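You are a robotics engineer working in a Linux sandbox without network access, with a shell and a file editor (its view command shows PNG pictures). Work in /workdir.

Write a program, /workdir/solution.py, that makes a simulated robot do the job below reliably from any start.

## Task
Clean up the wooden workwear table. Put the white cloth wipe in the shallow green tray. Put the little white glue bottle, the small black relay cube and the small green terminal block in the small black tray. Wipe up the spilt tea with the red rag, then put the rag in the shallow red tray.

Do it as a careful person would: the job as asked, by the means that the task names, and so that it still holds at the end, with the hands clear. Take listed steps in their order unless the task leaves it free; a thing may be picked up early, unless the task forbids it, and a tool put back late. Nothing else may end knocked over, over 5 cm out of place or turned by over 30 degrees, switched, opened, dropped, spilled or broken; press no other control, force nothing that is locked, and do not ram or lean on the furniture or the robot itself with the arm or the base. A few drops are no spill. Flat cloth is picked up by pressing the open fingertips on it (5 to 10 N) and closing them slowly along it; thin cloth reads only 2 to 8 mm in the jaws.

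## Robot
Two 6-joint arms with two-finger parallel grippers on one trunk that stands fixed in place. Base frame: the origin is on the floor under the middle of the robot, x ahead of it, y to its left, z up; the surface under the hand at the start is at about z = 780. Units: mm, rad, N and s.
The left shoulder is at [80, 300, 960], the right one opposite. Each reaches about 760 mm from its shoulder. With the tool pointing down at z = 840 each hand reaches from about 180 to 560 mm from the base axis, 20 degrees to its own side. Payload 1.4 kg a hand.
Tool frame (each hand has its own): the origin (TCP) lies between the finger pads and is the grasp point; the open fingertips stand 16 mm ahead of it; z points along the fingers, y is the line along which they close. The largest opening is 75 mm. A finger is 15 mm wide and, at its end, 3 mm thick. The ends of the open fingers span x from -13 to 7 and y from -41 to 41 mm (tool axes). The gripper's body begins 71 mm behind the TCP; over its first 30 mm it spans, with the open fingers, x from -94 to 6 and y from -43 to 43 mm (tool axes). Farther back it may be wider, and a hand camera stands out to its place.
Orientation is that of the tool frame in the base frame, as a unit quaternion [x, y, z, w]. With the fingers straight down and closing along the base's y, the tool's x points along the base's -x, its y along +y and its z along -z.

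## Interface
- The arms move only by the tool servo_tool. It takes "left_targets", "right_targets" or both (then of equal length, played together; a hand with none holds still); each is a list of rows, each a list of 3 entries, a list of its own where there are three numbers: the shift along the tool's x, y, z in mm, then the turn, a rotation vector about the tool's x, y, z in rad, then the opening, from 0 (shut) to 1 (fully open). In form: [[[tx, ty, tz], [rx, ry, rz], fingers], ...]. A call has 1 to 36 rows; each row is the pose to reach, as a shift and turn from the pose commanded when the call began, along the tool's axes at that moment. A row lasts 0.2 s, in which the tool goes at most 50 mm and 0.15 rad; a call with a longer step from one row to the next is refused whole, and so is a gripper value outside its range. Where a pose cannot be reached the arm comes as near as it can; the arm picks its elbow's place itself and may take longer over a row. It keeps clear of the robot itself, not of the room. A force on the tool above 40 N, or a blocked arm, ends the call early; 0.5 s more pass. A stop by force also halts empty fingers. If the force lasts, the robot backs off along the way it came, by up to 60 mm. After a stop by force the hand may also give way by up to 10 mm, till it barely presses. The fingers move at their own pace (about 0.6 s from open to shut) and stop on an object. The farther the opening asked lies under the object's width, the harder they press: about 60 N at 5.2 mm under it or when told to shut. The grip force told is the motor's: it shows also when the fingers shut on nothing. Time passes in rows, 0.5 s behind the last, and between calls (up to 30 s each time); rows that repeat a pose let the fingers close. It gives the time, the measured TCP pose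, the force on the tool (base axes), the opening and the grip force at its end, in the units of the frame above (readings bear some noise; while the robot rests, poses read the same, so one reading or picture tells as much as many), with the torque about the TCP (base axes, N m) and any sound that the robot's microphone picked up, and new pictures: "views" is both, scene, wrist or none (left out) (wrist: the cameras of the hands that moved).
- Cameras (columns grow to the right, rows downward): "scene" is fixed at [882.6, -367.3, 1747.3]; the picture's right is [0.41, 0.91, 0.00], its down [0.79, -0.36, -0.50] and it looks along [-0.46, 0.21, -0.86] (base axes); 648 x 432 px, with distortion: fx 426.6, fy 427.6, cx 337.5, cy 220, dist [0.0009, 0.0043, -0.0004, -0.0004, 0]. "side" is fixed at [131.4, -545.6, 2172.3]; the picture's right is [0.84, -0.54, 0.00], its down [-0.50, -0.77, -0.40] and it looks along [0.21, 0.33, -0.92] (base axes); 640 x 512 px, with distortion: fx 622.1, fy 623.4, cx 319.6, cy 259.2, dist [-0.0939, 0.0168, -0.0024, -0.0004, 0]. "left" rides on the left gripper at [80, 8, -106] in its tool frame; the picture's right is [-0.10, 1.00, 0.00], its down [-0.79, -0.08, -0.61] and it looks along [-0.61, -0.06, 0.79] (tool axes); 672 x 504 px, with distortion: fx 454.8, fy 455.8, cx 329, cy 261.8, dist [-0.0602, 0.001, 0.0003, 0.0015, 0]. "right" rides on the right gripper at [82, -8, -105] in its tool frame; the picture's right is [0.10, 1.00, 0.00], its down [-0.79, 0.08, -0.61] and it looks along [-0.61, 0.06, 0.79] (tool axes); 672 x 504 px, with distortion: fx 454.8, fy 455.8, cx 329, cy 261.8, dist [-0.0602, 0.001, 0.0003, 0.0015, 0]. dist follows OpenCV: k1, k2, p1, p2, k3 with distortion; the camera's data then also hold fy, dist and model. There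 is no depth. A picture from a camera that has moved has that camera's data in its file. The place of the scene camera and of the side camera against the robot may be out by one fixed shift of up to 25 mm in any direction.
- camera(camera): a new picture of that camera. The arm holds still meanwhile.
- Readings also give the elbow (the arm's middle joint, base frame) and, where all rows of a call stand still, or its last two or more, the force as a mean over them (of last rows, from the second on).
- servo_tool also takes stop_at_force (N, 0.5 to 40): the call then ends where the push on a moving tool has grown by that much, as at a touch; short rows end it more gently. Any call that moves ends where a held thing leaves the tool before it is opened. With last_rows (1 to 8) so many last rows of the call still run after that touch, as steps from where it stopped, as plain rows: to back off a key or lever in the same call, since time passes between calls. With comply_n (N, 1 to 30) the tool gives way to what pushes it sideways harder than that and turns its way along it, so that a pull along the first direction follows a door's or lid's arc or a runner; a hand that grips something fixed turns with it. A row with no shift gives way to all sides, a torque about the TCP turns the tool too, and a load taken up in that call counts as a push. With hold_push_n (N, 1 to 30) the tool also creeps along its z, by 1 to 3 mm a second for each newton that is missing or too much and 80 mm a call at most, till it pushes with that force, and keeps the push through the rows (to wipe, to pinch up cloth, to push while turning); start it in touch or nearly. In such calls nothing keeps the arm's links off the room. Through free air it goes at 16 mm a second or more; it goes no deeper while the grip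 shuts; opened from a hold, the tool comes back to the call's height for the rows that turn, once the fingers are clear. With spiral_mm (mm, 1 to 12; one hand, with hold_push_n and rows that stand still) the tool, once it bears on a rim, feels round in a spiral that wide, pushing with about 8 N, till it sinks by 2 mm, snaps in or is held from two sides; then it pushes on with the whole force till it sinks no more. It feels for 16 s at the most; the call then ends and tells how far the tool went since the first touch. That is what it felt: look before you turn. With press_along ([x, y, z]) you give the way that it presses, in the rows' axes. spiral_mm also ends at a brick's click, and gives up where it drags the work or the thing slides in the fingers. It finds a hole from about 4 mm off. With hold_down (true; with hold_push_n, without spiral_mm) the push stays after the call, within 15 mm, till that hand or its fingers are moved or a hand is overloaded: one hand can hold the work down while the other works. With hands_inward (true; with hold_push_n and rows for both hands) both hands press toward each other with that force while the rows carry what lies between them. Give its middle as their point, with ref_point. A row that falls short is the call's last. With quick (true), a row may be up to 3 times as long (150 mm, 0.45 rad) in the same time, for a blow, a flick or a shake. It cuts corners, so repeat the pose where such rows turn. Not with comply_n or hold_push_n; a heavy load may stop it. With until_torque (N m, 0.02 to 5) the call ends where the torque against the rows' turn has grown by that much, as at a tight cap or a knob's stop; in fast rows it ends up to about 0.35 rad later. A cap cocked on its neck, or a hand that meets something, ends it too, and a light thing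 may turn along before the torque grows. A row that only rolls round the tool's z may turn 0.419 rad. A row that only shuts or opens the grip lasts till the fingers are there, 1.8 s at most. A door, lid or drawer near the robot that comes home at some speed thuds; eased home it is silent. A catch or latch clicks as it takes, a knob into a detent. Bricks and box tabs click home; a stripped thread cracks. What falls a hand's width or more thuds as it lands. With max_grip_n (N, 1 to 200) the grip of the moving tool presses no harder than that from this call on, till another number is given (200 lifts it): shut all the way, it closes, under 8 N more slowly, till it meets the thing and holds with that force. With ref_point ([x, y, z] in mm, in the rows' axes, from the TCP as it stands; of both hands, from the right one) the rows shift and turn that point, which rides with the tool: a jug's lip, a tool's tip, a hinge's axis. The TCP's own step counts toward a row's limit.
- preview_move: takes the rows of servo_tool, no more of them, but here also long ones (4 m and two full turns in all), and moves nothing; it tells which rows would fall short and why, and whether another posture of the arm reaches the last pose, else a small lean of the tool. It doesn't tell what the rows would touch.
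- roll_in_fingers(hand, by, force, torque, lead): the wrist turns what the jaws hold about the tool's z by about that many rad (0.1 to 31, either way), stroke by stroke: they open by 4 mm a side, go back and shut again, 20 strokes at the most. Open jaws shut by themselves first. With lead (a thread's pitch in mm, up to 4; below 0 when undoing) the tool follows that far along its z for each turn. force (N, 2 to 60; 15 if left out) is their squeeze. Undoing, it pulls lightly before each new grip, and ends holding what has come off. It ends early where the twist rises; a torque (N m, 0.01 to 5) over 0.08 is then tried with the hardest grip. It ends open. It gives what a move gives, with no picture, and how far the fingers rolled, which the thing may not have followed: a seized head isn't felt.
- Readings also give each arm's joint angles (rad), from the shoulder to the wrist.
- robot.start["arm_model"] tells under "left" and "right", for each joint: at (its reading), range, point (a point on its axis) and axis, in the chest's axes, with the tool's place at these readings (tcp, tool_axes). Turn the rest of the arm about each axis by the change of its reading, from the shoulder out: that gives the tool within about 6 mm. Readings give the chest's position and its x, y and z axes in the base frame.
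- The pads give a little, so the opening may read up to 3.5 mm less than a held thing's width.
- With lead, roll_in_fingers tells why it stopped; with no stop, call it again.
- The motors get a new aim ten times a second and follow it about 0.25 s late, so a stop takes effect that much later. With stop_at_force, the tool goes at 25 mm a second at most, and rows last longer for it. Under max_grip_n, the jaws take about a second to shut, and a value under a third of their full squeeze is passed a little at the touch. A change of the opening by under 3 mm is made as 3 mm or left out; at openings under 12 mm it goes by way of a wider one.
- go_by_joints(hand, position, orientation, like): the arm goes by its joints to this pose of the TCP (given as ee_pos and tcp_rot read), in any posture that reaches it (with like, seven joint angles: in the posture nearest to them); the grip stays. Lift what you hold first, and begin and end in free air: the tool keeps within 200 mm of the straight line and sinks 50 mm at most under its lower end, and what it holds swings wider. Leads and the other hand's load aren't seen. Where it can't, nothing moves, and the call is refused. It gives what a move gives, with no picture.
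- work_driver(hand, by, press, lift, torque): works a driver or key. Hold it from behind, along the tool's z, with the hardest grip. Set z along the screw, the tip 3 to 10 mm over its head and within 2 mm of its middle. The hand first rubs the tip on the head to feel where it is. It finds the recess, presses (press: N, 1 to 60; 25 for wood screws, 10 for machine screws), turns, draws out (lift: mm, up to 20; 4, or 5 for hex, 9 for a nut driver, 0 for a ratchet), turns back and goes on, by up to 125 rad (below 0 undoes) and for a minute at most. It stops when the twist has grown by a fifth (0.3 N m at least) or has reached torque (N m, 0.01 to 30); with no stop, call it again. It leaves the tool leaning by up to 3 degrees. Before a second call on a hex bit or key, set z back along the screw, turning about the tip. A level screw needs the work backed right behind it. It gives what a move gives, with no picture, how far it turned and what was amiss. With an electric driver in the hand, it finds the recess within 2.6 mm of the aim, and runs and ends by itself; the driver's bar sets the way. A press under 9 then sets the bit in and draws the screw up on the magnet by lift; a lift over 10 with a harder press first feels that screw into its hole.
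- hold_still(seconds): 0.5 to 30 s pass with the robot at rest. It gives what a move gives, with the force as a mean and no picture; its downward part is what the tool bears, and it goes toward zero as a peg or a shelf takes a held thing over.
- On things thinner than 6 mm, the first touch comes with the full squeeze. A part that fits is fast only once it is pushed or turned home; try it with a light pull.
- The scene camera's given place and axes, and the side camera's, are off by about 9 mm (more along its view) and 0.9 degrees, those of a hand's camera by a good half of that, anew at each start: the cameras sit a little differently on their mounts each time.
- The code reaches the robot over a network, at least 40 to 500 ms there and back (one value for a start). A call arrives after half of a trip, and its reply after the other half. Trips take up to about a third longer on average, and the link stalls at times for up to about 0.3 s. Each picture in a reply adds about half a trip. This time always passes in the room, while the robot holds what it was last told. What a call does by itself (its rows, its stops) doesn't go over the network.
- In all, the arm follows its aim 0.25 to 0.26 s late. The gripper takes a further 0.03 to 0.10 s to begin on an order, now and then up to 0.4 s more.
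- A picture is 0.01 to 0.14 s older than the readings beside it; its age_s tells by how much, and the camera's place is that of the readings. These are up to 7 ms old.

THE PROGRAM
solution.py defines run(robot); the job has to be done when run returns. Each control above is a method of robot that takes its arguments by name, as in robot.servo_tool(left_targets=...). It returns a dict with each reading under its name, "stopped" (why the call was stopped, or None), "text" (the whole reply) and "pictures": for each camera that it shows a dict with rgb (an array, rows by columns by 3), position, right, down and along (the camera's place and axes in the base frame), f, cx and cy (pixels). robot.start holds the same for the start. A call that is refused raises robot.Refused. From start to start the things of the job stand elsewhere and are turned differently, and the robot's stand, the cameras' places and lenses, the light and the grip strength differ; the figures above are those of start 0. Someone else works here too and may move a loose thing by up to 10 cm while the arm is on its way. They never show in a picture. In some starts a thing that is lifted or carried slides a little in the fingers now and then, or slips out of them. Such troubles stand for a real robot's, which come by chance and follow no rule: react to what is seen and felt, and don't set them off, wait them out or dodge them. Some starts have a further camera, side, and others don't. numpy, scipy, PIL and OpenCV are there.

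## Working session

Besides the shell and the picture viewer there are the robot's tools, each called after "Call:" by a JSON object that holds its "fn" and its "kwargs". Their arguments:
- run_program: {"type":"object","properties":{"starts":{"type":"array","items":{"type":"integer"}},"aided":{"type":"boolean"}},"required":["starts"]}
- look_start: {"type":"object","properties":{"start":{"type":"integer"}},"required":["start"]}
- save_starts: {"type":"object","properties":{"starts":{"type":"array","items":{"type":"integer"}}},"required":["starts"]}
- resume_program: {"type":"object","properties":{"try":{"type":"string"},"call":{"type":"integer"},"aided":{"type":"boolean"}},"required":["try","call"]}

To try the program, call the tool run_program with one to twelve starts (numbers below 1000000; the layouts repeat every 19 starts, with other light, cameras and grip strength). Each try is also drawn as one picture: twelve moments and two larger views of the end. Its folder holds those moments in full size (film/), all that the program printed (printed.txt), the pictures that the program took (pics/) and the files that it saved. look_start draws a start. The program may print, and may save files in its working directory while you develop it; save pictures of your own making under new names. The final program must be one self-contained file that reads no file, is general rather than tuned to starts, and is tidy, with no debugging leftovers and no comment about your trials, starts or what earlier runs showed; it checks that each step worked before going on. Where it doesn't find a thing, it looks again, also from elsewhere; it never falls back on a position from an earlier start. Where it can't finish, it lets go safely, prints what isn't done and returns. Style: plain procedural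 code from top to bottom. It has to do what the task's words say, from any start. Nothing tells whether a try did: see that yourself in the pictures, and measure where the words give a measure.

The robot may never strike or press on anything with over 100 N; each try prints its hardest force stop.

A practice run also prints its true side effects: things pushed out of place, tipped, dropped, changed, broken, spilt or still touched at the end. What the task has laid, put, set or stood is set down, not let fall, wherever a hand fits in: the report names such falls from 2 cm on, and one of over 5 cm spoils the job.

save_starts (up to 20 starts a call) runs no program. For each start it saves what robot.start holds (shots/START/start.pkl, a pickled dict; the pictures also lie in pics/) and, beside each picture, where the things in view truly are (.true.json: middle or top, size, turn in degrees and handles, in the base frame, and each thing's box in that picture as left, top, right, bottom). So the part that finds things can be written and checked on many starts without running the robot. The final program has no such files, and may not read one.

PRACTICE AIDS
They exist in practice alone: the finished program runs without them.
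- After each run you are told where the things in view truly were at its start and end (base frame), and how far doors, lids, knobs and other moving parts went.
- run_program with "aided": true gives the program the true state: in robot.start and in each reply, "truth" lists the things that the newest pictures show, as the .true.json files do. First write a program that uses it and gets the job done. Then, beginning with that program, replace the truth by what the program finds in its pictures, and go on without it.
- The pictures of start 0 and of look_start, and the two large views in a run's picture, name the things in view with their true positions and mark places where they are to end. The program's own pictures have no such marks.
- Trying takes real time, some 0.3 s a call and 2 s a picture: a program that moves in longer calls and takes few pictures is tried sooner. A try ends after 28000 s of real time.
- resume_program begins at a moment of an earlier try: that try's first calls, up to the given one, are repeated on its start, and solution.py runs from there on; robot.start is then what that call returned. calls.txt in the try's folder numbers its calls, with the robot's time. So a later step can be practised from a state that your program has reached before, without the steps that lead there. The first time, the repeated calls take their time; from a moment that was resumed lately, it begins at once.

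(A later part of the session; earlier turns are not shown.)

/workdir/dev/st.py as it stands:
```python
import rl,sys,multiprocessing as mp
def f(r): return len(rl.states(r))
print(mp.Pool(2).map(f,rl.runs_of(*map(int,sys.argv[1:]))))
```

```bash
cd /workdir/dev/src; cat d_job.py
```

```text
# ---------------------------------------------------------------- the small parts

def upright_bottle(thing):
    return thing.name == "glue bottle" and not any(thing.rest)


def hold_of(thing, point, heading, pitch):
    """How a part sits in the tool frame once the pads have shut on it and squared it up; its shell has a margin."""
    quarter = 90 * round((thing.yaw - heading) / 90)
    ahead = (thing.place - point) @ spin(heading)[:, 0]
    body = make_thing(thing.name, (ahead, 0, thing.place[2] - point[2]), quarter, thing.rest)
    axes, corners = attitude(0, pitch), np.vstack(pieces_of(body))
    width = np.ptp(corners[:, 1])
    shell = box_points(*[np.linspace(lo, hi, 3) for lo, hi in zip(corners.min(axis=0), corners.max(axis=0))])
    if thing.name == "glue bottle":
        shell = corners[::3]
    shell = shell + 4 * unit((shell - body.place) * (1, 1, 0) + 1e-9)
    return SimpleNamespace(name=thing.name, rest=thing.rest, quarter=quarter, width=width, least_gap=width / 3,
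                           points=shell @ axes, foot=body.place @ axes, up=UP @ axes,
                           taken_at=(point, attitude(heading, pitch)))


def plan_setting(w, load, keep_free=None):
    """The best way to set a held part down in the black tray, away from a spot that is to be kept free."""
    tray = w.things["black tray"]
    upright = upright_bottle(load)
    roll, pitch, side = combinations(range(-75, 76, 15), range(0, 56, 5), (0,) if upright else (-15, 0, 15))
    axes = attitude(azimuth("right", tray.place) + roll, pitch, side)
    tilt = np.degrees(np.arccos(np.clip((axes @ load.up)[:, 2], -1, 1)))
    axes, tilt, pitch = (a[tilt < (3 if upright else 19)] for a in (axes, tilt, pitch))
    shell = np.vstack(hand_pieces("right", load.width)[:2] + [load.points])
    offsets = np.c_[-(axes @ load.foot)[:, :2], TRAY_FLOOR - (axes[:, 2] @ shell.T).min(axis=1)]
    slots = tray.place + box_points(np.linspace(-44, 44, 17), np.linspace(-24, 24, 9), (0,)) @ spin(tray.yaw).T
    points = (slots[:, None] + offsets).reshape(-1, 3)
    axes, slots = np.tile(axes, (len(slots), 1, 1)), np.repeat(slots, len(offsets), axis=0)
    score = merit(w, "right", points, axes, load.width + LET_GO, 14 if keep_free is None else 7, [load.name], load)
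    score += np.minimum(spare_reach(w, "right", points + 55 * UP, axes) + 12, 0)
    score -= np.resize(0.12 * tilt + 0.04 * pitch, len(score))
    if keep_free is not None:
        score += 0.11 * np.linalg.norm(slots - keep_free, axis=1)
    if upright:  # it stands in the way of the hand, so it goes to the far side
        score += 0.15 * (slots - tray.place) @ spin(azimuth("right", tray.place))[:, 0]
    best = score.argmax()
    return SimpleNamespace(point=points[best], axes=axes[best], slot=slots[best], score=score[best])


def spot_for_block(w, name):
    """Where in the black tray the terminal block will fit best, as long as another part is at hand before it."""
    if name == "terminal block":
        return None
    return plan_setting(w, hold_of(make_thing("terminal block", (3, 0, -18)), np.zeros(3), 0, 30)).slot


def plan_grasp(w, thing):
    """The pose for taking a part that serves best both here and at the tray."""
    upright = upright_bottle(thing)
    if upright:
        heading, pitch, side = combinations(azimuth("right", thing.place) + np.arange(-105, 106, 15),
                                            range(0, 56, 5), (0,))
        cost, sides = 0.03 * abs(heading - azimuth("right", thing.place)), np.zeros(len(heading))
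    else:
        quarter, skew, pitch, side = combinations(range(4), (-12, 0, 12), range(0, 41, 10), (-14, -7, 0, 7, 14))
        heading, sides = thing.yaw + 90 * quarter + skew, quarter % 2
        width = np.where(sides, *thing.size[:2])
        cost = 0.25 * abs(skew) + 0.35 * abs(side) + np.where(width > 52, 500, 0.3 * (width - width.min()))
        cost += 10 * sides * (thing.name == "relay")  # its blades stand out of one end
    axes = attitude(heading, pitch, side)
    if upright:
        points = thing.place + 48 * UP - axes @ (-5, 0, 0)
    else:
        points = thing.place - axes @ (-2, 0, 7)
        lowest = (axes[:, 2] @ np.vstack(hand_pieces("right", 60)[:2]).T).min(axis=1)
        points[:, 2] = thing.place[2] + (7 if thing.name == "relay" else 2) - lowest
    score = np.minimum(*[merit(w, "right", points - back * axes[..., 2], axes, FULL_GAP, 18, [thing.name])
                         for back in (0, 45)]) - cost
    options, keep_free = [], spot_for_block(w, thing.name)
    for kind in set(zip(pitch, sides)):
        best = np.argmax(np.where((pitch == kind[0]) & (sides == kind[1]), score, -np.inf))
        if score[best] > score.max() - 20:
            load = hold_of(thing, points[best], heading[best], pitch[best])
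            options.append((0.7 * score[best] + plan_setting(w, load, keep_free).score, best, load.width))
    _, best, width = max(options)
    if spare_reach(w, "right", points[best], axes[best]) < -8:
        raise RuntimeError("it lies out of reach")
    return SimpleNamespace(point=points[best], axes=axes[best], heading=heading[best], pitch=pitch[best], width=width)


def check_place(w, thing, goal):
    """Look at a thing from the hand again and shift the hand's goal with it; raises if it is no longer there."""
    found, share = sight_again(w, look(w, "right"), thing)
    if not found and share > (0.55 if thing.name in PARTS else 0.75):
        return thing
    if (not found or np.linalg.norm(found.thing.place - thing.place) > 22
            or (not upright_bottle(thing) and abs(found.thing.yaw - thing.yaw) > 15)):
        raise RuntimeError(f"the {thing.name} is not where it was seen")
    note(w, found.thing)
    w.sag["right"] = np.clip(w.sag["right"] - found.nudge[2], -8, 12)
    turn = spin(found.thing.yaw - thing.yaw) if thing.name in TRAYS else np.eye(3)
    goal.point = found.thing.place + turn @ (goal.point - thing.place)
    return found.thing


def take_part(w, thing):
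    """Pick up a part with the right hand, looking again on the way down."""
    grasp = plan_grasp(w, thing)
    back = -grasp.axes[:, 2]
    w.opening["right"] = 1.0
    travel(w, "right", grasp.point + 60 * back, grasp.axes)
    settle(w, "right", grasp.point + 60 * back, grasp.axes, 8)
    thing = check_place(w, thing, grasp)
    settle(w, "right", grasp.point + 22 * back, grasp.axes, 5, step=10)
    thing = check_place(w, thing, grasp)
    if settle(w, "right", grasp.point, grasp.axes, 3, step=6) > 6:
        raise RuntimeError("the fingers don't get down to it")
    set_fingers(w, "right", grasp.width + 6, rows=4)
    load = hold_of(thing, tcp(w, "right"), grasp.heading, grasp.pitch)
    set_fingers(w, "right", 0, max_grip_n=GRIP[thing.name])
    if abs(gap_of(w, "right") - load.width) > 7:
        set_fingers(w, "right", FULL_GAP, rows=3)
        raise RuntimeError("the fingers didn't shut on it as they should")
    w.load["right"] = load
    rise(w, "right", grasp.point[2] + 45, step=12)


def let_go(w, hand, beyond):
    """Stop pressing on what has been set down, open the fingers a little and draw them up."""
    here, axes = hand_pose(w, hand)
    go(w, hand, here + (beyond + 3) * UP, axes)
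    set_fingers(w, hand, gap_of(w, hand) + LET_GO, rows=4)
    rise(w, hand, here[2] + 75, step=10)


def set_part(w):
    """Carry the held part to the black tray and set it down inside."""
    load = w.load["right"]
    survey(w, ["black tray"])
    tray = w.things["black tray"]
    goal = plan_setting(w, load, spot_for_block(w, load.name))
    travel(w, "right", goal.point + 66 * UP, goal.axes)
    settle(w, "right", goal.point + 56 * UP, goal.axes, 4)
    survey(w, ["black tray"])
    if w.things["black tray"] is not tray:
        raise RuntimeError("the black tray has moved")
    check_place(w, tray, goal)
    settle(w, "right", goal.point + 47 * UP, goal.axes, 2.5, step=8)
    above, beyond = touch_down(w, "right", goal.point, goal.axes)
    here, axes = hand_pose(w, "right")
    foot = np.r_[(here + axes @ load.foot)[:2], TABLE + TRAY_FLOOR]
    if above > (25 if upright_bottle(load) else 16):
        w.bumps.append((foot[:2], 0.0, np.array([6.0, 6.0]), foot[2] + above))
        raise RuntimeError("it meets something above the tray's floor")
    heading = np.degrees(np.arctan2(-axes[0, 1], axes[1, 1]))
    note(w, make_thing(load.name, foot, heading + load.quarter, load.rest))
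    let_go(w, "right", beyond)


def shows_in_tray(w, view, name):
    """Tell whether a picture shows a part in the black tray, and enter how it lies there."""
    found = sight(w, view, "black tray")
    if found:
        view = nudged(view, found.nudge)
        if view.camera in ARM_AXIS:
            note(w, found.thing)
    tray = found.thing if found else w.things["black tray"]
    colour, least = {"glue bottle": ("white", 300), "relay": ("print or brass", 15),
                     "terminal block": ("green", 60)}[name]
    pixel = np.linalg.norm(tray.place - view.place) / view.lens[0, 0]
    others = [piece for other in PARTS if other in w.done for piece in pieces_of(w.things[other])]
    blind = view.hidden | ~mouth_of(view, tray, 5)
    if name == "relay":
        blind |= grow(silhouette(view, others), 5 / pixel)
    mask = view.masks[colour] & ~blind
    if mask.sum() * pixel ** 2 < least:
        return False
    thing = w.things.get(name)
    expected = grow(silhouette(view, pieces_of(thing) if thing and thing.place[2] > TABLE else []), 8 / pixel)
    middle = np.r_[to_level(view, [np.median(pixels_of(mask), axis=0)], TABLE + 25)[0, :2], TABLE + TRAY_FLOOR]
    if (mask & expected).sum() < 0.6 * mask.sum():
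        found = name != "relay" and match_region(view, name, mask, blind, middle, None)
        note(w, found.thing if found else make_thing(name, middle, tray.yaw))
    elif name != "relay" and view.camera in ARM_AXIS:
        found, _ = sight_again(w, view, thing)
        if found:
            note(w, found.thing)
    return True


def in_black_tray(w, name):
    """Look into the black tray with the hand's camera and, if need be, with the fixed ones."""
    if shows_in_tray(w, look_at(w, "right", w.things["black tray"].place + 15 * UP, 300), name):
        return True
    park(w, "right")
    return any(shows_in_tray(w, look(w, camera), name) for camera in w.correction)


def put_part(w, name, tried):
    """One try at bringing a part into the black tray; tells whether it is seen to lie there."""
    if ("black tray" not in w.things or w.load["right"]) and not find(w, "right", "black tray"):
        return False
    if not w.load["right"]:
        seen = survey(w, [n for n in TRAYS + PARTS if n not in w.done])
        if tried and name not in seen and in_black_tray(w, name):
            return True
        thing = locate(w, "right", name)
        if not thing:
            return in_black_tray(w, name)
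        take_part(w, thing)
    set_part(w)
    if not in_black_tray(w, name):
        raise RuntimeError("it doesn't show in the black tray")
    return True


# ---------------------------------------------------------------- cloth and tea

def plan_pinch(w, hand, cloth):
    """A pose for pinching a cloth near its middle; the fingers close along a folded one, to catch both layers."""
    folded = cloth.size[0] > 1.5 * cloth.size[1]
    skew, flip, pitch, along, across = combinations(range(-20, 21, 10) if folded else range(-90, 90, 15), (-90, 90),
                                                    range(-10, 41, 10), (-20, -10, 0, 10, 20), (-10, 0, 10))
    heading = cloth.yaw + flip + skew
    axes = attitude(heading, pitch)
    points = cloth.place + np.c_[along, across, np.full(len(along), 2.0)] @ spin(cloth.yaw).T - axes @ (0, 0, 15)
    score = merit(w, hand, points, axes, PINCH_GAP, 28, [cloth.name])
    score -= 0.3 * abs(pitch) + 0.25 * np.hypot(along, across) + 0.2 * abs(skew) * folded
    best = np.argmax(score - 0.02 * abs(wrap(heading - azimuth(hand, cloth.place))))
    return points[best], axes[best]


def press(w, hand, force):
    """The servo's options for keeping a push straight down."""
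    return {"hold_push_n": force, "press_along": (-UP @ hand_pose(w, hand)[1]).tolist()}


def check_cloth(w, hand, cloth):
    """Raise if the hand's camera shows bare table well within the patch that a cloth is believed to cover."""
    view = look(w, hand)
    core = ~grow(~cloth.patch, 18 / CELL) & from_above(view, ~view.hidden, TABLE)
    if (core & from_above(view, view.masks["wood"] & ~view.masks[COLOUR[cloth.name]], TABLE)).sum() > 0.12 * core.sum():
        raise RuntimeError("it is not where it was seen")


def take_cloth(w, hand, cloth):
    """Press the open fingertips on a cloth, close them slowly along it and lift it till it hangs."""
    point, axes = plan_pinch(w, hand, cloth)
    w.opening[hand] = PINCH_GAP / FULL_GAP
    travel(w, hand, point + 100 * UP, axes)
    settle(w, hand, point + 50 * UP, axes, 8, step=15)
    if "patch" in vars(cloth):
        check_cloth(w, hand, cloth)
    if touch_down(w, hand, point, axes)[0] > 25:
        raise RuntimeError("the fingers don't get down to it")
    set_fingers(w, hand, PINCH_GAP, rows=3, **press(w, hand, 7))
    set_fingers(w, hand, 0, rows=12, max_grip_n=200, **press(w, hand, 7))
    w.load[hand] = SimpleNamespace(name=cloth.name, least_gap=0.5, points=np.zeros((0, 3)),
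                                   taken_at=(point + 15 * UP, axes))
    rise(w, hand, TABLE + 70, step=10)
    rise(w, hand, HANGING, step=20)


def lay_cloth(w, hand, offset):
    """Lower the hanging cloth into its tray, this far from the middle, and let go of it."""
    name = w.load[hand].name
    survey(w, [HOME[name]])
    tray = w.things[HOME[name]]
    heading = tray.yaw + (90 if name == "wipe" else 0)
    axes = attitude(azimuth(hand, tray.place) + wrap(heading - azimuth(hand, tray.place), 180))
    point = tray.place + offset
    travel(w, hand, (*point[:2], HANGING), axes)
    survey(w, [tray.name])
    if w.things[tray.name] is not tray:
        raise RuntimeError(f"the {tray.name} has moved")
    go(w, hand, point + 90 * UP, axes, step=14)
    settle(w, hand, point + 40 * UP, axes, 6, step=10)
    set_fingers(w, hand, 32, rows=3)
    rise(w, hand, TABLE + 150, step=15)
    w.things[name] = heap_in(tray, name)


def cloth_at_tray(w, hand, name):
    """Tell from the fixed cameras whether a cloth lies in its tray, and give the places where it sticks out."""
    park(w, hand)
    inside, outside = False, np.zeros(w.table.shape, bool)
    for camera in w.correction:
        view = look(w, camera)
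        found = sight(w, view, HOME[name])
        view, tray = (nudged(view, found.nudge), found.thing) if found else (view, w.things[HOME[name]])
        cloth = view.masks[COLOUR[name]] & ~view.hidden
        room = grow(silhouette(view, pieces_of(tray) + pieces_of(heap_in(tray, name))), 3)
        joined = [region for region in blobs(cleaned(cloth), 50) if (region & room).any()]
        cloth &= ~view.masks["tray red"]
        if joined:
            outside |= from_above(view, np.any(joined, axis=0) & cloth & ~room, TABLE + 5)
        if name == "rag":  # a sheen on the red tray has the rag's colour, but no folds
            cloth &= view.masks["folds"]
        inside |= map_area(from_above(view, cloth & mouth_of(view, tray, 22), TABLE + 20)) > 500
    outside = morph(outside & w.table, cv2.MORPH_OPEN, 2)
    return inside, MAP[outside] if map_area(outside) > 400 else MAP[:0, 0]


def put_cloth(w, hand, name, tried):
    """One try at bringing a cloth into its tray; tells whether it is seen to lie there."""
    if HOME[name] not in w.things and not find(w, hand, HOME[name]):
        return False
    offset = np.zeros(3)
    if not w.load[hand]:
        inside, outside = cloth_at_tray(w, hand, name) if tried else (False, ())
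        tray = w.things[HOME[name]]
        if inside and len(outside) == 0:
            w.things[name] = heap_in(tray, name)
            return True
        if inside and len(outside) * CELL ** 2 < 8000:
            outward = unit(np.r_[outside.mean(axis=0), TABLE] - tray.place)
            cloth = altered(tray, name=name, place=tray.place + 20 * outward + 8 * UP, size=np.ones(3))
            offset = -10 * outward
        else:
            cloth = find(w, hand, name)
        if not cloth:
            return False
        take_cloth(w, hand, cloth)
    lay_cloth(w, hand, offset)
    inside, outside = cloth_at_tray(w, hand, name)
    if not inside or len(outside):
        raise RuntimeError(f"it doesn't lie wholly in the {HOME[name]}")
    return True


def mop(w, wet):
    """Draw the rag to and fro over the wet points, in lanes that run round the left arm's axis."""
    middle = np.r_[wet.mean(axis=0), TABLE]
    frame = spin(azimuth("left", middle))
    local = (wet - middle[:2]) @ frame[:2, :2]
    low, high = local.min(axis=0) - (10, 40), local.max(axis=0) + (10, 45)
    farthest = middle + frame @ (high[0] + 10, 0, 17)
    axes = lean_to_reach(w, "left", farthest[None], attitude([azimuth("left", middle)]))[0]
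    path = []
    for k, lane in enumerate(np.linspace(low[0], high[0], 2 * int((high[0] - low[0]) / 36) + 2)):
        stroke = middle + box_points((lane,), np.linspace(high[1], low[1], 30)[::(-1) ** k], (0,)) @ frame.T
        free = np.all([overhang(w.things[tray], stroke) > 25 for tray in TRAYS if tray in w.things], axis=0)
        stroke += 4 * UP - axes @ (0, 0, 15)
        path.append(stroke[free & (clearance(w, "left", stroke, np.tile(axes, (len(stroke), 1, 1)), 5) > 12)])
    path = np.vstack(path)
    if len(path) < 2:
        raise RuntimeError("there is no room to mop")
    travel(w, "left", (*path[0, :2], HANGING - 25), axes)
    go(w, "left", path[0] + 40 * UP, axes, step=16)
    touch_down(w, "left", path[0], axes)
    steps = [np.linspace(a, b, int(np.linalg.norm(b - a) / 4) + 1, endpoint=False) for a, b in zip(path, path[1:])]
    for part in np.array_split(np.vstack(steps), 3):
        part[:, 2] = tcp(w, "left")[2]
        follow(w, "left", part, np.tile(axes, (len(part), 1, 1)), step=16, **press(w, "left", 3))
    rise(w, "left", TABLE + 70, step=15)
    rise(w, "left", HANGING - 25, step=20)


def tea_left(w):
    """Take the rag aside and look for what is left of the tea; gives the wet points."""
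    tea = w.things["tea"]
    travel(w, "left", (*(tea.place + (-120, 230, 0))[:2], HANGING), attitude(0))
    views = [look(w, "scene"), look_at(w, "right", tea.place, 330)]
    park(w, "right")
    wet = np.zeros(w.table.shape, bool)
    for view in views:
        things = [piece for thing in w.things.values() if "pieces" in vars(thing) for piece in pieces_of(thing)]
        stain = cleaned(view.masks["brown"]) & ~view.hidden & ~grow(silhouette(view, things), 6)
        wet |= from_above(view, stain, TABLE) & grow(tea.patch, 35 / CELL)
    return MAP[wet] if map_area(wet) > 40 else MAP[:0, 0]


def wipe_up_tea(w):
    """One try at mopping up the tea with the rag; tells whether the table is seen to be dry."""
    if not w.load["left"]:
        if "tea" not in w.things and not find(w, "left", "tea"):
            return False
        survey(w, TRAYS)
        rag = find(w, "left", "rag")
        if not rag:
            return False
        take_cloth(w, "left", rag)
    wet = MAP[w.things["tea"].patch]
    for _ in range(4):
        mop(w, wet)
        wet = tea_left(w)
        if len(wet) == 0:
            return True
    return False


# ---------------------------------------------------------------- the job

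def recover(w, hand):
    """After a trouble, take the hand up clear of things; fingers that hold nothing open a little first."""
    if not w.load[hand] and gap_of(w, hand) < 35:
        set_fingers(w, hand, gap_of(w, hand) + LET_GO)
    rise(w, hand, min(tcp(w, hand)[2] + 75, 920), step=15)


def put_back(w, hand):
    """Set down what a hand still holds where it was taken from."""
    point, axes = w.load[hand].taken_at
    travel(w, hand, point + 60 * UP, axes)
    let_go(w, hand, touch_down(w, hand, point, axes)[1])


def carry_out(w, hand, name):
    """Do one step of the job, trying again after each trouble; tells whether it is done."""
    for tried in range(TRIES):
        try:
            if tried:
                recover(w, hand)
            if name == "tea":
                return wipe_up_tea(w)
            return put_part(w, name, tried) if name in PARTS else put_cloth(w, hand, name, tried)
        except RuntimeError as trouble:
            print(f"{name}: {trouble}")
    return False


def clear_hand(w, hand, go_home):
    """Leave a hand empty and clear of things."""
    for _ in range(3):
        try:
            recover(w, hand)
            if w.load[hand]:
                put_back(w, hand)
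            if go_home:
                park(w, hand)
            return
        except RuntimeError as trouble:
            print(f"{hand} hand: {trouble}")


def new_world(robot):
    start = robot.start
    return SimpleNamespace(
        robot=robot, reply=start, things={}, bumps=[], done=[], cast={},
        table=np.ones(MAP.shape[:2], bool), droop={hand: np.zeros(3) for hand in ARM_AXIS},
        sag={hand: 2.0 for hand in ARM_AXIS}, mount={hand: [] for hand in ARM_AXIS},
        load={hand: None for hand in ARM_AXIS}, opening={hand: 1.0 for hand in ARM_AXIS},
        correction={camera: (np.zeros(3), np.eye(3)) for camera in ("scene", "side") if camera in start["pictures"]})


def get_ready(w):
    """Calibrate the cameras and find what is on the table; the bottle and the black tray are measured closely."""
    pictures = w.robot.start["pictures"]
    calibrated = calibrate(w, pictures)
    outline_table(w, make_view(w, "scene", pictures["scene"]))
    survey(w, list(COLOUR), pictures)
    for hand, tray in (("left", "red tray"), ("right", "green tray")):
        if hand not in calibrated and locate(w, hand, tray):
            calibrate(w, {camera: picture_of(w, camera) for camera in (*w.correction, hand)})
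        park(w, hand)
    survey(w, list(COLOUR))
    locate(w, "right", "glue bottle")
    locate(w, "right", "black tray")


def run(robot):
    w = new_world(robot)
    try:
        get_ready(w)
    except RuntimeError as trouble:
        print(f"first look: {trouble}")
    for hand, names in (("right", ("wipe",) + PARTS), ("left", ("tea", "rag"))):
        for name in names:
            if carry_out(w, hand, name):
                w.done.append(name)
            elif name != "tea":
                clear_hand(w, hand, go_home=False)
        clear_hand(w, hand, go_home=True)
    undone = [name for name in ("wipe", *PARTS, "tea", "rag") if name not in w.done]
    print("Not done: " + ", ".join(undone) if undone else "All done.")
```

```bash
cd /workdir/dev; cat wrap.py rl.py tr.sh build.sh t10.py tj.py; ls ../runs; ls ../runs/*009* | head -40
```

```text
# ==== development wrapper (not part of the final program)
import pickle as _pk, traceback as _tb, time as _time, functools as _ft
_LOG, _TR, _ST = [], [], {"depth": 0, "t": 0.0, "w": None}
np.set_printoptions(precision=1, suppress=True, linewidth=200)


def _slim(r):
    r = dict(r)
    r["pictures"] = {c: {k: v for k, v in p.items() if k != "rgb"} for c, p in (r.get("pictures") or {}).items()}
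    return r


def _say(text):
    _TR.append(f"{len(_LOG):3d} {_ST['t']:6.1f} " + "  " * _ST["depth"] + text)


def _brief(v):
    if isinstance(v, SimpleNamespace):
        d = vars(v)
        if "thing" in d:
            return f"<seen {_brief(v.thing)} score {v.score:.2f}>"
        if "place" in d and "name" in d:
            return f"<{v.name} {v.place} yaw {v.yaw:.0f} {d.get('rest', v.size)}>"
        if "camera" in d:
            return f"<view {v.camera}>"
        if "robot" in d:
            return ""
        return "<" + " ".join(f"{k}={_brief(x)}" for k, x in d.items() if k in ("name", "point", "heading", "pitch", "width", "foot")) + ">"
    if isinstance(v, np.ndarray):
        if v.shape == (3, 3):
            return "R" + str(Rotation.from_matrix(v * (-1, 1, -1)).as_euler("ZYX", degrees=True) * (1, -1, 1))
        return str(v) if v.size < 8 else f"arr{v.shape}"
    if isinstance(v, (tuple, list)) and len(v) < 10:
        return "(" + ", ".join(_brief(x) for x in v) + ")"
    if isinstance(v, (float, np.floating)):
        return f"{v:.1f}"
        return "{..}"
    return str(v)[:100]


def _traced(f, quiet=False):
    @_ft.wraps(f)
    def g(*a, **k):
        if not quiet:
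            _say(f.__name__ + " " + " ".join(_brief(x) for x in a) + " " + " ".join(f"{n}={_brief(x)}" for n, x in k.items()))
        _ST["depth"] += 1
        try:
            out = f(*a, **k)
        except RuntimeError as e:
            _say(f"!! {e}")
            raise
        finally:
            _ST["depth"] -= 1
        if quiet:
            _say(f.__name__ + " " + " ".join(_brief(x) for x in a) + " -> " + _brief(out))
        elif out is not None:
            _say("  -> " + _brief(out))
        return out
    return g


class _Proxy:
    def __init__(self, robot):
        self._r, self.start, self.Refused = robot, robot.start, robot.Refused

    def __getattr__(self, name):
        def call(**k):
            try:
                r = getattr(self._r, name)(**k)
            except self.Refused as e:
                _say(f"REFUSED {name} {e}")
                raise
            _LOG.append((name, k, _slim(r)))
            _ST["t"] = r.get("t", _ST["t"])
            for h in ("left", "right"):
                if h + "_targets" in k:
                    rows = k[h + "_targets"]
                    _say(f". {h[0]} n{len(rows)} d{np.array(rows[-1][0])} o{rows[-1][2] * 75:.0f} => {np.array(r[h + '_ee_pos'])} "
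                         f"{_brief(Rotation.from_quat(r[h + '_tcp_rot']).as_matrix())} F{np.array(r[h + '_ft_force'])} g{r[h + '_finger_gap']}/{r[h + '_finger_force']} "
                         + " ".join(f"{n}={v}" for n, v in k.items() if "targets" not in n and n != "press_along") + (f" STOP {r['stopped']}" if r["stopped"] else "")
                         + "".join(" | " + l[:160] for l in r["text"].split("\n") if l and not l.startswith(("left", "right", "chest", "t:", "truth"))))
            if name != "servo_tool":
                _say(f". {name} {k}")
            return r
        return call


for _n in _LOUD:
    if _n in globals():
        globals()[_n] = _traced(globals()[_n])
for _n in _QUIET:
    if _n in globals():
        globals()[_n] = _traced(globals()[_n], True)
_run = run
_let_go = let_go


def let_go(w, hand, beyond):
    if "truth" in w.robot.start:
        for t in w.reply.get("truth") or []:
            if t["name"] in ("glue bottle", "relay", "four-way terminal block", "black parts tray") and "centre" in t:
                _say(f"TRUTH before let_go {t['name']} {t['centre']} yaw {t['yaw']} tilt {t.get('tilt')} z {t.get('foot_top_z')}")
    _let_go(w, hand, beyond)


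def run(robot):
    t0 = _time.process_time()
    try:
        _run(_Proxy(robot))
    except Exception:
        print(_tb.format_exc()[-1500:])
    finally:
        _pk.dump((_slim(robot.start), _LOG), open("log.pkl", "wb"))
        open("trace.txt", "w").write("\n".join(_TR) + "\n")
        print(f"calls {len(_LOG)} t {_ST['t']:.0f} cpu {_time.process_time() - t0:.0f}")
import sys,glob,os,pickle,time; os.environ['OMP_NUM_THREADS']='1'; sys.path.insert(0,'/workdir/dev')
import numpy as np,cv2
from mont import mont
from lm import lab
def rd(f): return cv2.imread(f)[...,::-1].copy()
class Lazy(dict):
    def __missing__(s,k):
        if k=='rgb': return rd(s['file'])
        raise KeyError(k)
def load(run):
    d='/workdir/runs/'+run;s,L=pickle.load(open(d+'/log.pkl','rb'))
    F=[f for f in sorted(glob.glob(d+'/pics/*.png'),key=lambda f:int(os.path.basename(f).split('_')[0])) if not os.path.basename(f).startswith('000_')]
    for c in s['pictures']: s['pictures'][c]=Lazy(s['pictures'][c],file=f'{d}/pics/000_{c}.png')
    for n,k,r in L:
        for c in r['pictures']:
            f=F.pop(0);assert f.endswith(c+'.png'),(f,c);r['pictures'][c]=Lazy(r['pictures'][c],file=f)
    return s,L
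class Stop(BaseException): pass
class Replay:
    class Refused(Exception): pass
    def __init__(s,run,until=None): s.start,s.L=load(run);s.i=0;s.until=until
    def __getattr__(s,name):
        def call(**k):
            if s.i==s.until or s.i>=len(s.L): raise Stop
            n,kk,r=s.L[s.i];assert n==name and kk.get('camera')==k.get('camera'),(s.i,n,name);s.i+=1;return r
        return call
def prog(run=None):
    g={}
    src=open(f'/workdir/runs/{run}/solution.py').read().split('# ==== development')[0] if run else ''.join(open('/workdir/dev/src/'+f).read() for f in ('a_head.py','b_see.py','c_move.py','d_job.py'))
    exec(compile(src,'prog','exec'),g);return g
def states(run):
    """Replays a run with its own program; gives for each camera call (call number, camera, picture, copy of w, truth, stack of function names)."""
    cache=f'/workdir/runs/{run}/states.pkl'
    if os.path.exists(cache): return pickle.load(open(cache,'rb'))
    import copy,inspect
    from types import SimpleNamespace
    g=prog(run);R=Replay(run);out=[];look=g['look'];g['print']=lambda *a:None
    def spy(w,camera):
        c=SimpleNamespace(**copy.deepcopy({k:v for k,v in vars(w).items() if k not in('robot','reply','table')}),reply=w.reply,table=w.table)
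        v=look(w,camera);r=R.L[R.i-1][2]
        out.append((R.i,camera,r['pictures'][camera],c,{t['name']:t for t in r.get('truth') or [] if 'centre' in t},[f.function for f in inspect.stack(0)[1:6]]));return v
    g['look']=spy
    try: g['run'](R)
    except Stop: pass
    pickle.dump(out,open(cache,'wb'));return out
def sel(runs,fn,cam=None,top=False):
    for run in runs:
        for st in states(run):
            if (st[5][0]==fn if top else fn in st[5]) and cam in(None,st[1]): yield (run,)+st
def runs_of(*n): return [os.path.basename(d) for k in n for d in sorted(glob.glob(f'/workdir/runs/{k:03d}_start*'),key=lambda d:int(d.split('start')[1]))]
if __name__=='__main__':
    s,L=load(sys.argv[1]);ims=[]
    for a in sys.argv[4:]:
        lo,hi=(map(int,a.split('-')) if '-' in a else (int(a),int(a)))
        for i in range(lo,hi+1):
            for c,p in (L[i-1][2] if i else s)['pictures'].items(): ims.append(lab(p['rgb'],f'{i} {c}'))
    mont(ims,int(sys.argv[2]),'/workdir/dev/m.png',float(sys.argv[3]))
#!/bin/bash
# tr.sh rundir from to : trace lines for calls from..to without scene-sight noise
awk -v a=${2:-0} -v b=${3:-9999} '$1>=a && $1<=b' /workdir/runs/$1/trace.txt | sed -e 's/ | [a-z]* joints allow.*//' -e 's/STOP stopped in row \([0-9]*\) ([a-z]* hand): the force on the tool changed.*/TOUCH \1/' | grep -v -e '-> None' -e '-> True$' -e '-> <view' -e "\. camera" -e "-> {" | sed -e 's/  */ /g' | cut -c1-${4:-170}
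#!/bin/bash
# build.sh [final]
cd /workdir/dev
join() { cat src/a_head.py src/b_see.py src/c_move.py src/d_job.py; }
if [ "$1" = final ]; then join > ../solution.py; else
{ join; echo; echo; echo '# ==== development'; echo '_LOUD = "put_cloth put_part wipe_up_tea locate find look_at survey take_part set_part take_cloth lay_cloth mop travel settle touch_down rise park recover check_place in_black_tray check_cloth calibrate note tea_left cloth_at_tray put_back let_go check_hold".split()'
echo '_QUIET = "sight_rigid sight_flat sight_again plan_grasp plan_pinch shows_in_tray".split()'; cat wrap.py; } > ../solution.py; fi
python3 -m py_compile ../solution.py && wc -l ../solution.py; rm -rf ../__pycache__
# placement error relative to the tray, with the planning tray and with the hover sighting
import rl,re,sys,numpy as np
np.set_printoptions(precision=0,suppress=True)
num=lambda s:np.array([float(x) for x in re.findall(r'-?\d+\.?\d*',s)])
for run in rl.runs_of(*map(int,sys.argv[1:])):
    L=re.sub(' +',' ',open(f'/workdir/runs/{run}/trace.txt').read()).split('\n')
    for i,l in enumerate(L):
        if 'sight_again <view right> <black tray' in l.replace('  ',' '):
            b=re.findall(r'<black tray \[([^\]]*)\]',l);plan=num(b[0])[:2];hov=num(b[1])[:2] if len(b)>1 else None;sc=l[-22:]
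        if 'touch_down right' in l: aim=num(re.search(r'\[([^\]]*)\]',l)[1])
        if l.strip().endswith('let_go right'):
            T={};j=i-1
            while 'TRUTH' in L[j]: m=re.search(r'let_go (.*) \[([^\]]*)\] yaw (\S+) tilt (\S+)',L[j]);T[m[1].split()[-1]]=(num(m[2])[:2],m[3],m[4]);j-=1
            m=re.search(r'note +<([a-z ]*) \[([^\]]*)\] yaw (\S+)',L[j])
            if not m or m[1].split()[-1] not in T or 'tray' not in T: continue
            t=T[m[1].split()[-1]];rel=t[0]-T['tray'][0];foot=num(m[2])[:2]
            print(run,f'{m[1]:15s}','part err',t[0]-foot,'rel plan',rel-(foot-plan),'rel hover',None if hov is None else rel-(foot-hov),sc,'tilt',t[2],'above',L[j-1].split()[-1])
# tj.py run names... : changes of true poses over the calls
import rl,sys,numpy as np
s,L=rl.load(sys.argv[1]);last={}
for i,(n,k,r) in enumerate([(0,0,s)]+L):
    for t in r.get('truth') or []:
        if 'centre' in t and any(a in t['name'] for a in sys.argv[2:]):
            v=np.r_[t['centre'],t.get('yaw',0),t.get('tilt') or 0]
            o=last.get(t['name'])
            if o is None or abs(v-o).max()>2.5: print(i,r.get('t'),t['name'],v.round().astype(int).tolist(),'hand',np.round(r['right_ee_pos']).astype(int).tolist());last[t['name']]=v
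002_start0
003_start1
003_start2
003_start3
003_start4
006_start0
006_start1
006_start2
006_start3
007_start0
007_start1
007_start2
007_start3
007_start5
007_start6
007_start7
007_start8
008_start0
008_start1
008_start2
008_start3
008_start5
008_start6
008_start7
008_start8
009_start10
009_start11
009_start12
009_start13
009_start14
009_start15
009_start17
009_start2
009_start6
009_start9
../runs/009_start10:
calls.txt
film
film.png
log.pkl
pics
printed.txt
solution.py
trace.txt

../runs/009_start11:
calls.txt
film
film.png
log.pkl
pics
printed.txt
solution.py
trace.txt

../runs/009_start12:
calls.txt
film
film.png
log.pkl
pics
printed.txt
solution.py
trace.txt

../runs/009_start13:
calls.txt
film
film.png
log.pkl
pics
printed.txt
solution.py
trace.txt
```

```bash
cd /workdir/dev; (python3 st.py 9 >/dev/null 2>&1 &) ; cat ../runs/009_start9/printed.txt | cut -c1-200 | head -40; grep -n "put_part\|!!" ../runs/009_start9/trace.txt | cut -c1-150
```

```text
glue bottle: the hand was stopped (stopped in row 4 (right hand): the held thing left the tool; the commanded pose is now the measured one)
glue bottle: it meets something above the tray's floor
terminal block: it meets something above the tray's floor
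terminal block: it meets something above the tray's floor
terminal block: it meets something above the tray's floor
terminal block: the black tray has moved
terminal block: the black tray has moved
terminal block: the black tray has moved
terminal block: the black tray has moved
terminal block: the black tray has moved
Not done: terminal block
calls 257 t 465 cpu 28
134: 31   66.7 put_part  glue bottle 0 
180: 42   84.5       !! the hand was stopped (stopped in row 4 (right hand): the held thing left the tool; the commanded pose is now the measured one)
181: 42   84.5     !! the hand was stopped (stopped in row 4 (right hand): the held thing left the tool; the commanded pose is now the measured one)
182: 42   84.5   !! the hand was stopped (stopped in row 4 (right hand): the held thing left the tool; the commanded pose is now the measured one)
186: 43   86.2 put_part  glue bottle 1 
225: 55  103.7     !! it meets something above the tray's floor
226: 55  103.7   !! it meets something above the tray's floor
232: 58  108.3 put_part  glue bottle 2 
298: 80  141.3 put_part  relay 0 
403:111  191.7 put_part  terminal block 0 
478:135  229.1     !! it meets something above the tray's floor
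479:135  229.1   !! it meets something above the tray's floor
484:137  232.9 put_part  terminal block 1 
523:149  251.8     !! it meets something above the tray's floor
524:149  251.8   !! it meets something above the tray's floor
529:151  256.0 put_part  terminal block 2 
568:163  274.8     !! it meets something above the tray's floor
569:163  274.8   !! it meets something above the tray's floor
574:165  279.1 put_part  terminal block 3 
600:171  290.5     !! the black tray has moved
601:171  290.5   !! the black tray has moved
605:172  292.9 put_part  terminal block 4 
631:178  304.1     !! the black tray has moved
632:178  304.1   !! the black tray has moved
637:180  307.7 put_part  terminal block 5 
663:186  318.9     !! the black tray has moved
664:186  318.9   !! the black tray has moved
669:188  322.5 put_part  terminal block 6 
695:194  333.6     !! the black tray has moved
696:194  333.6   !! the black tray has moved
700:195  336.1 put_part  terminal block 7 
726:201  347.7     !! the black tray has moved
727:201  347.7   !! the black tray has moved
```

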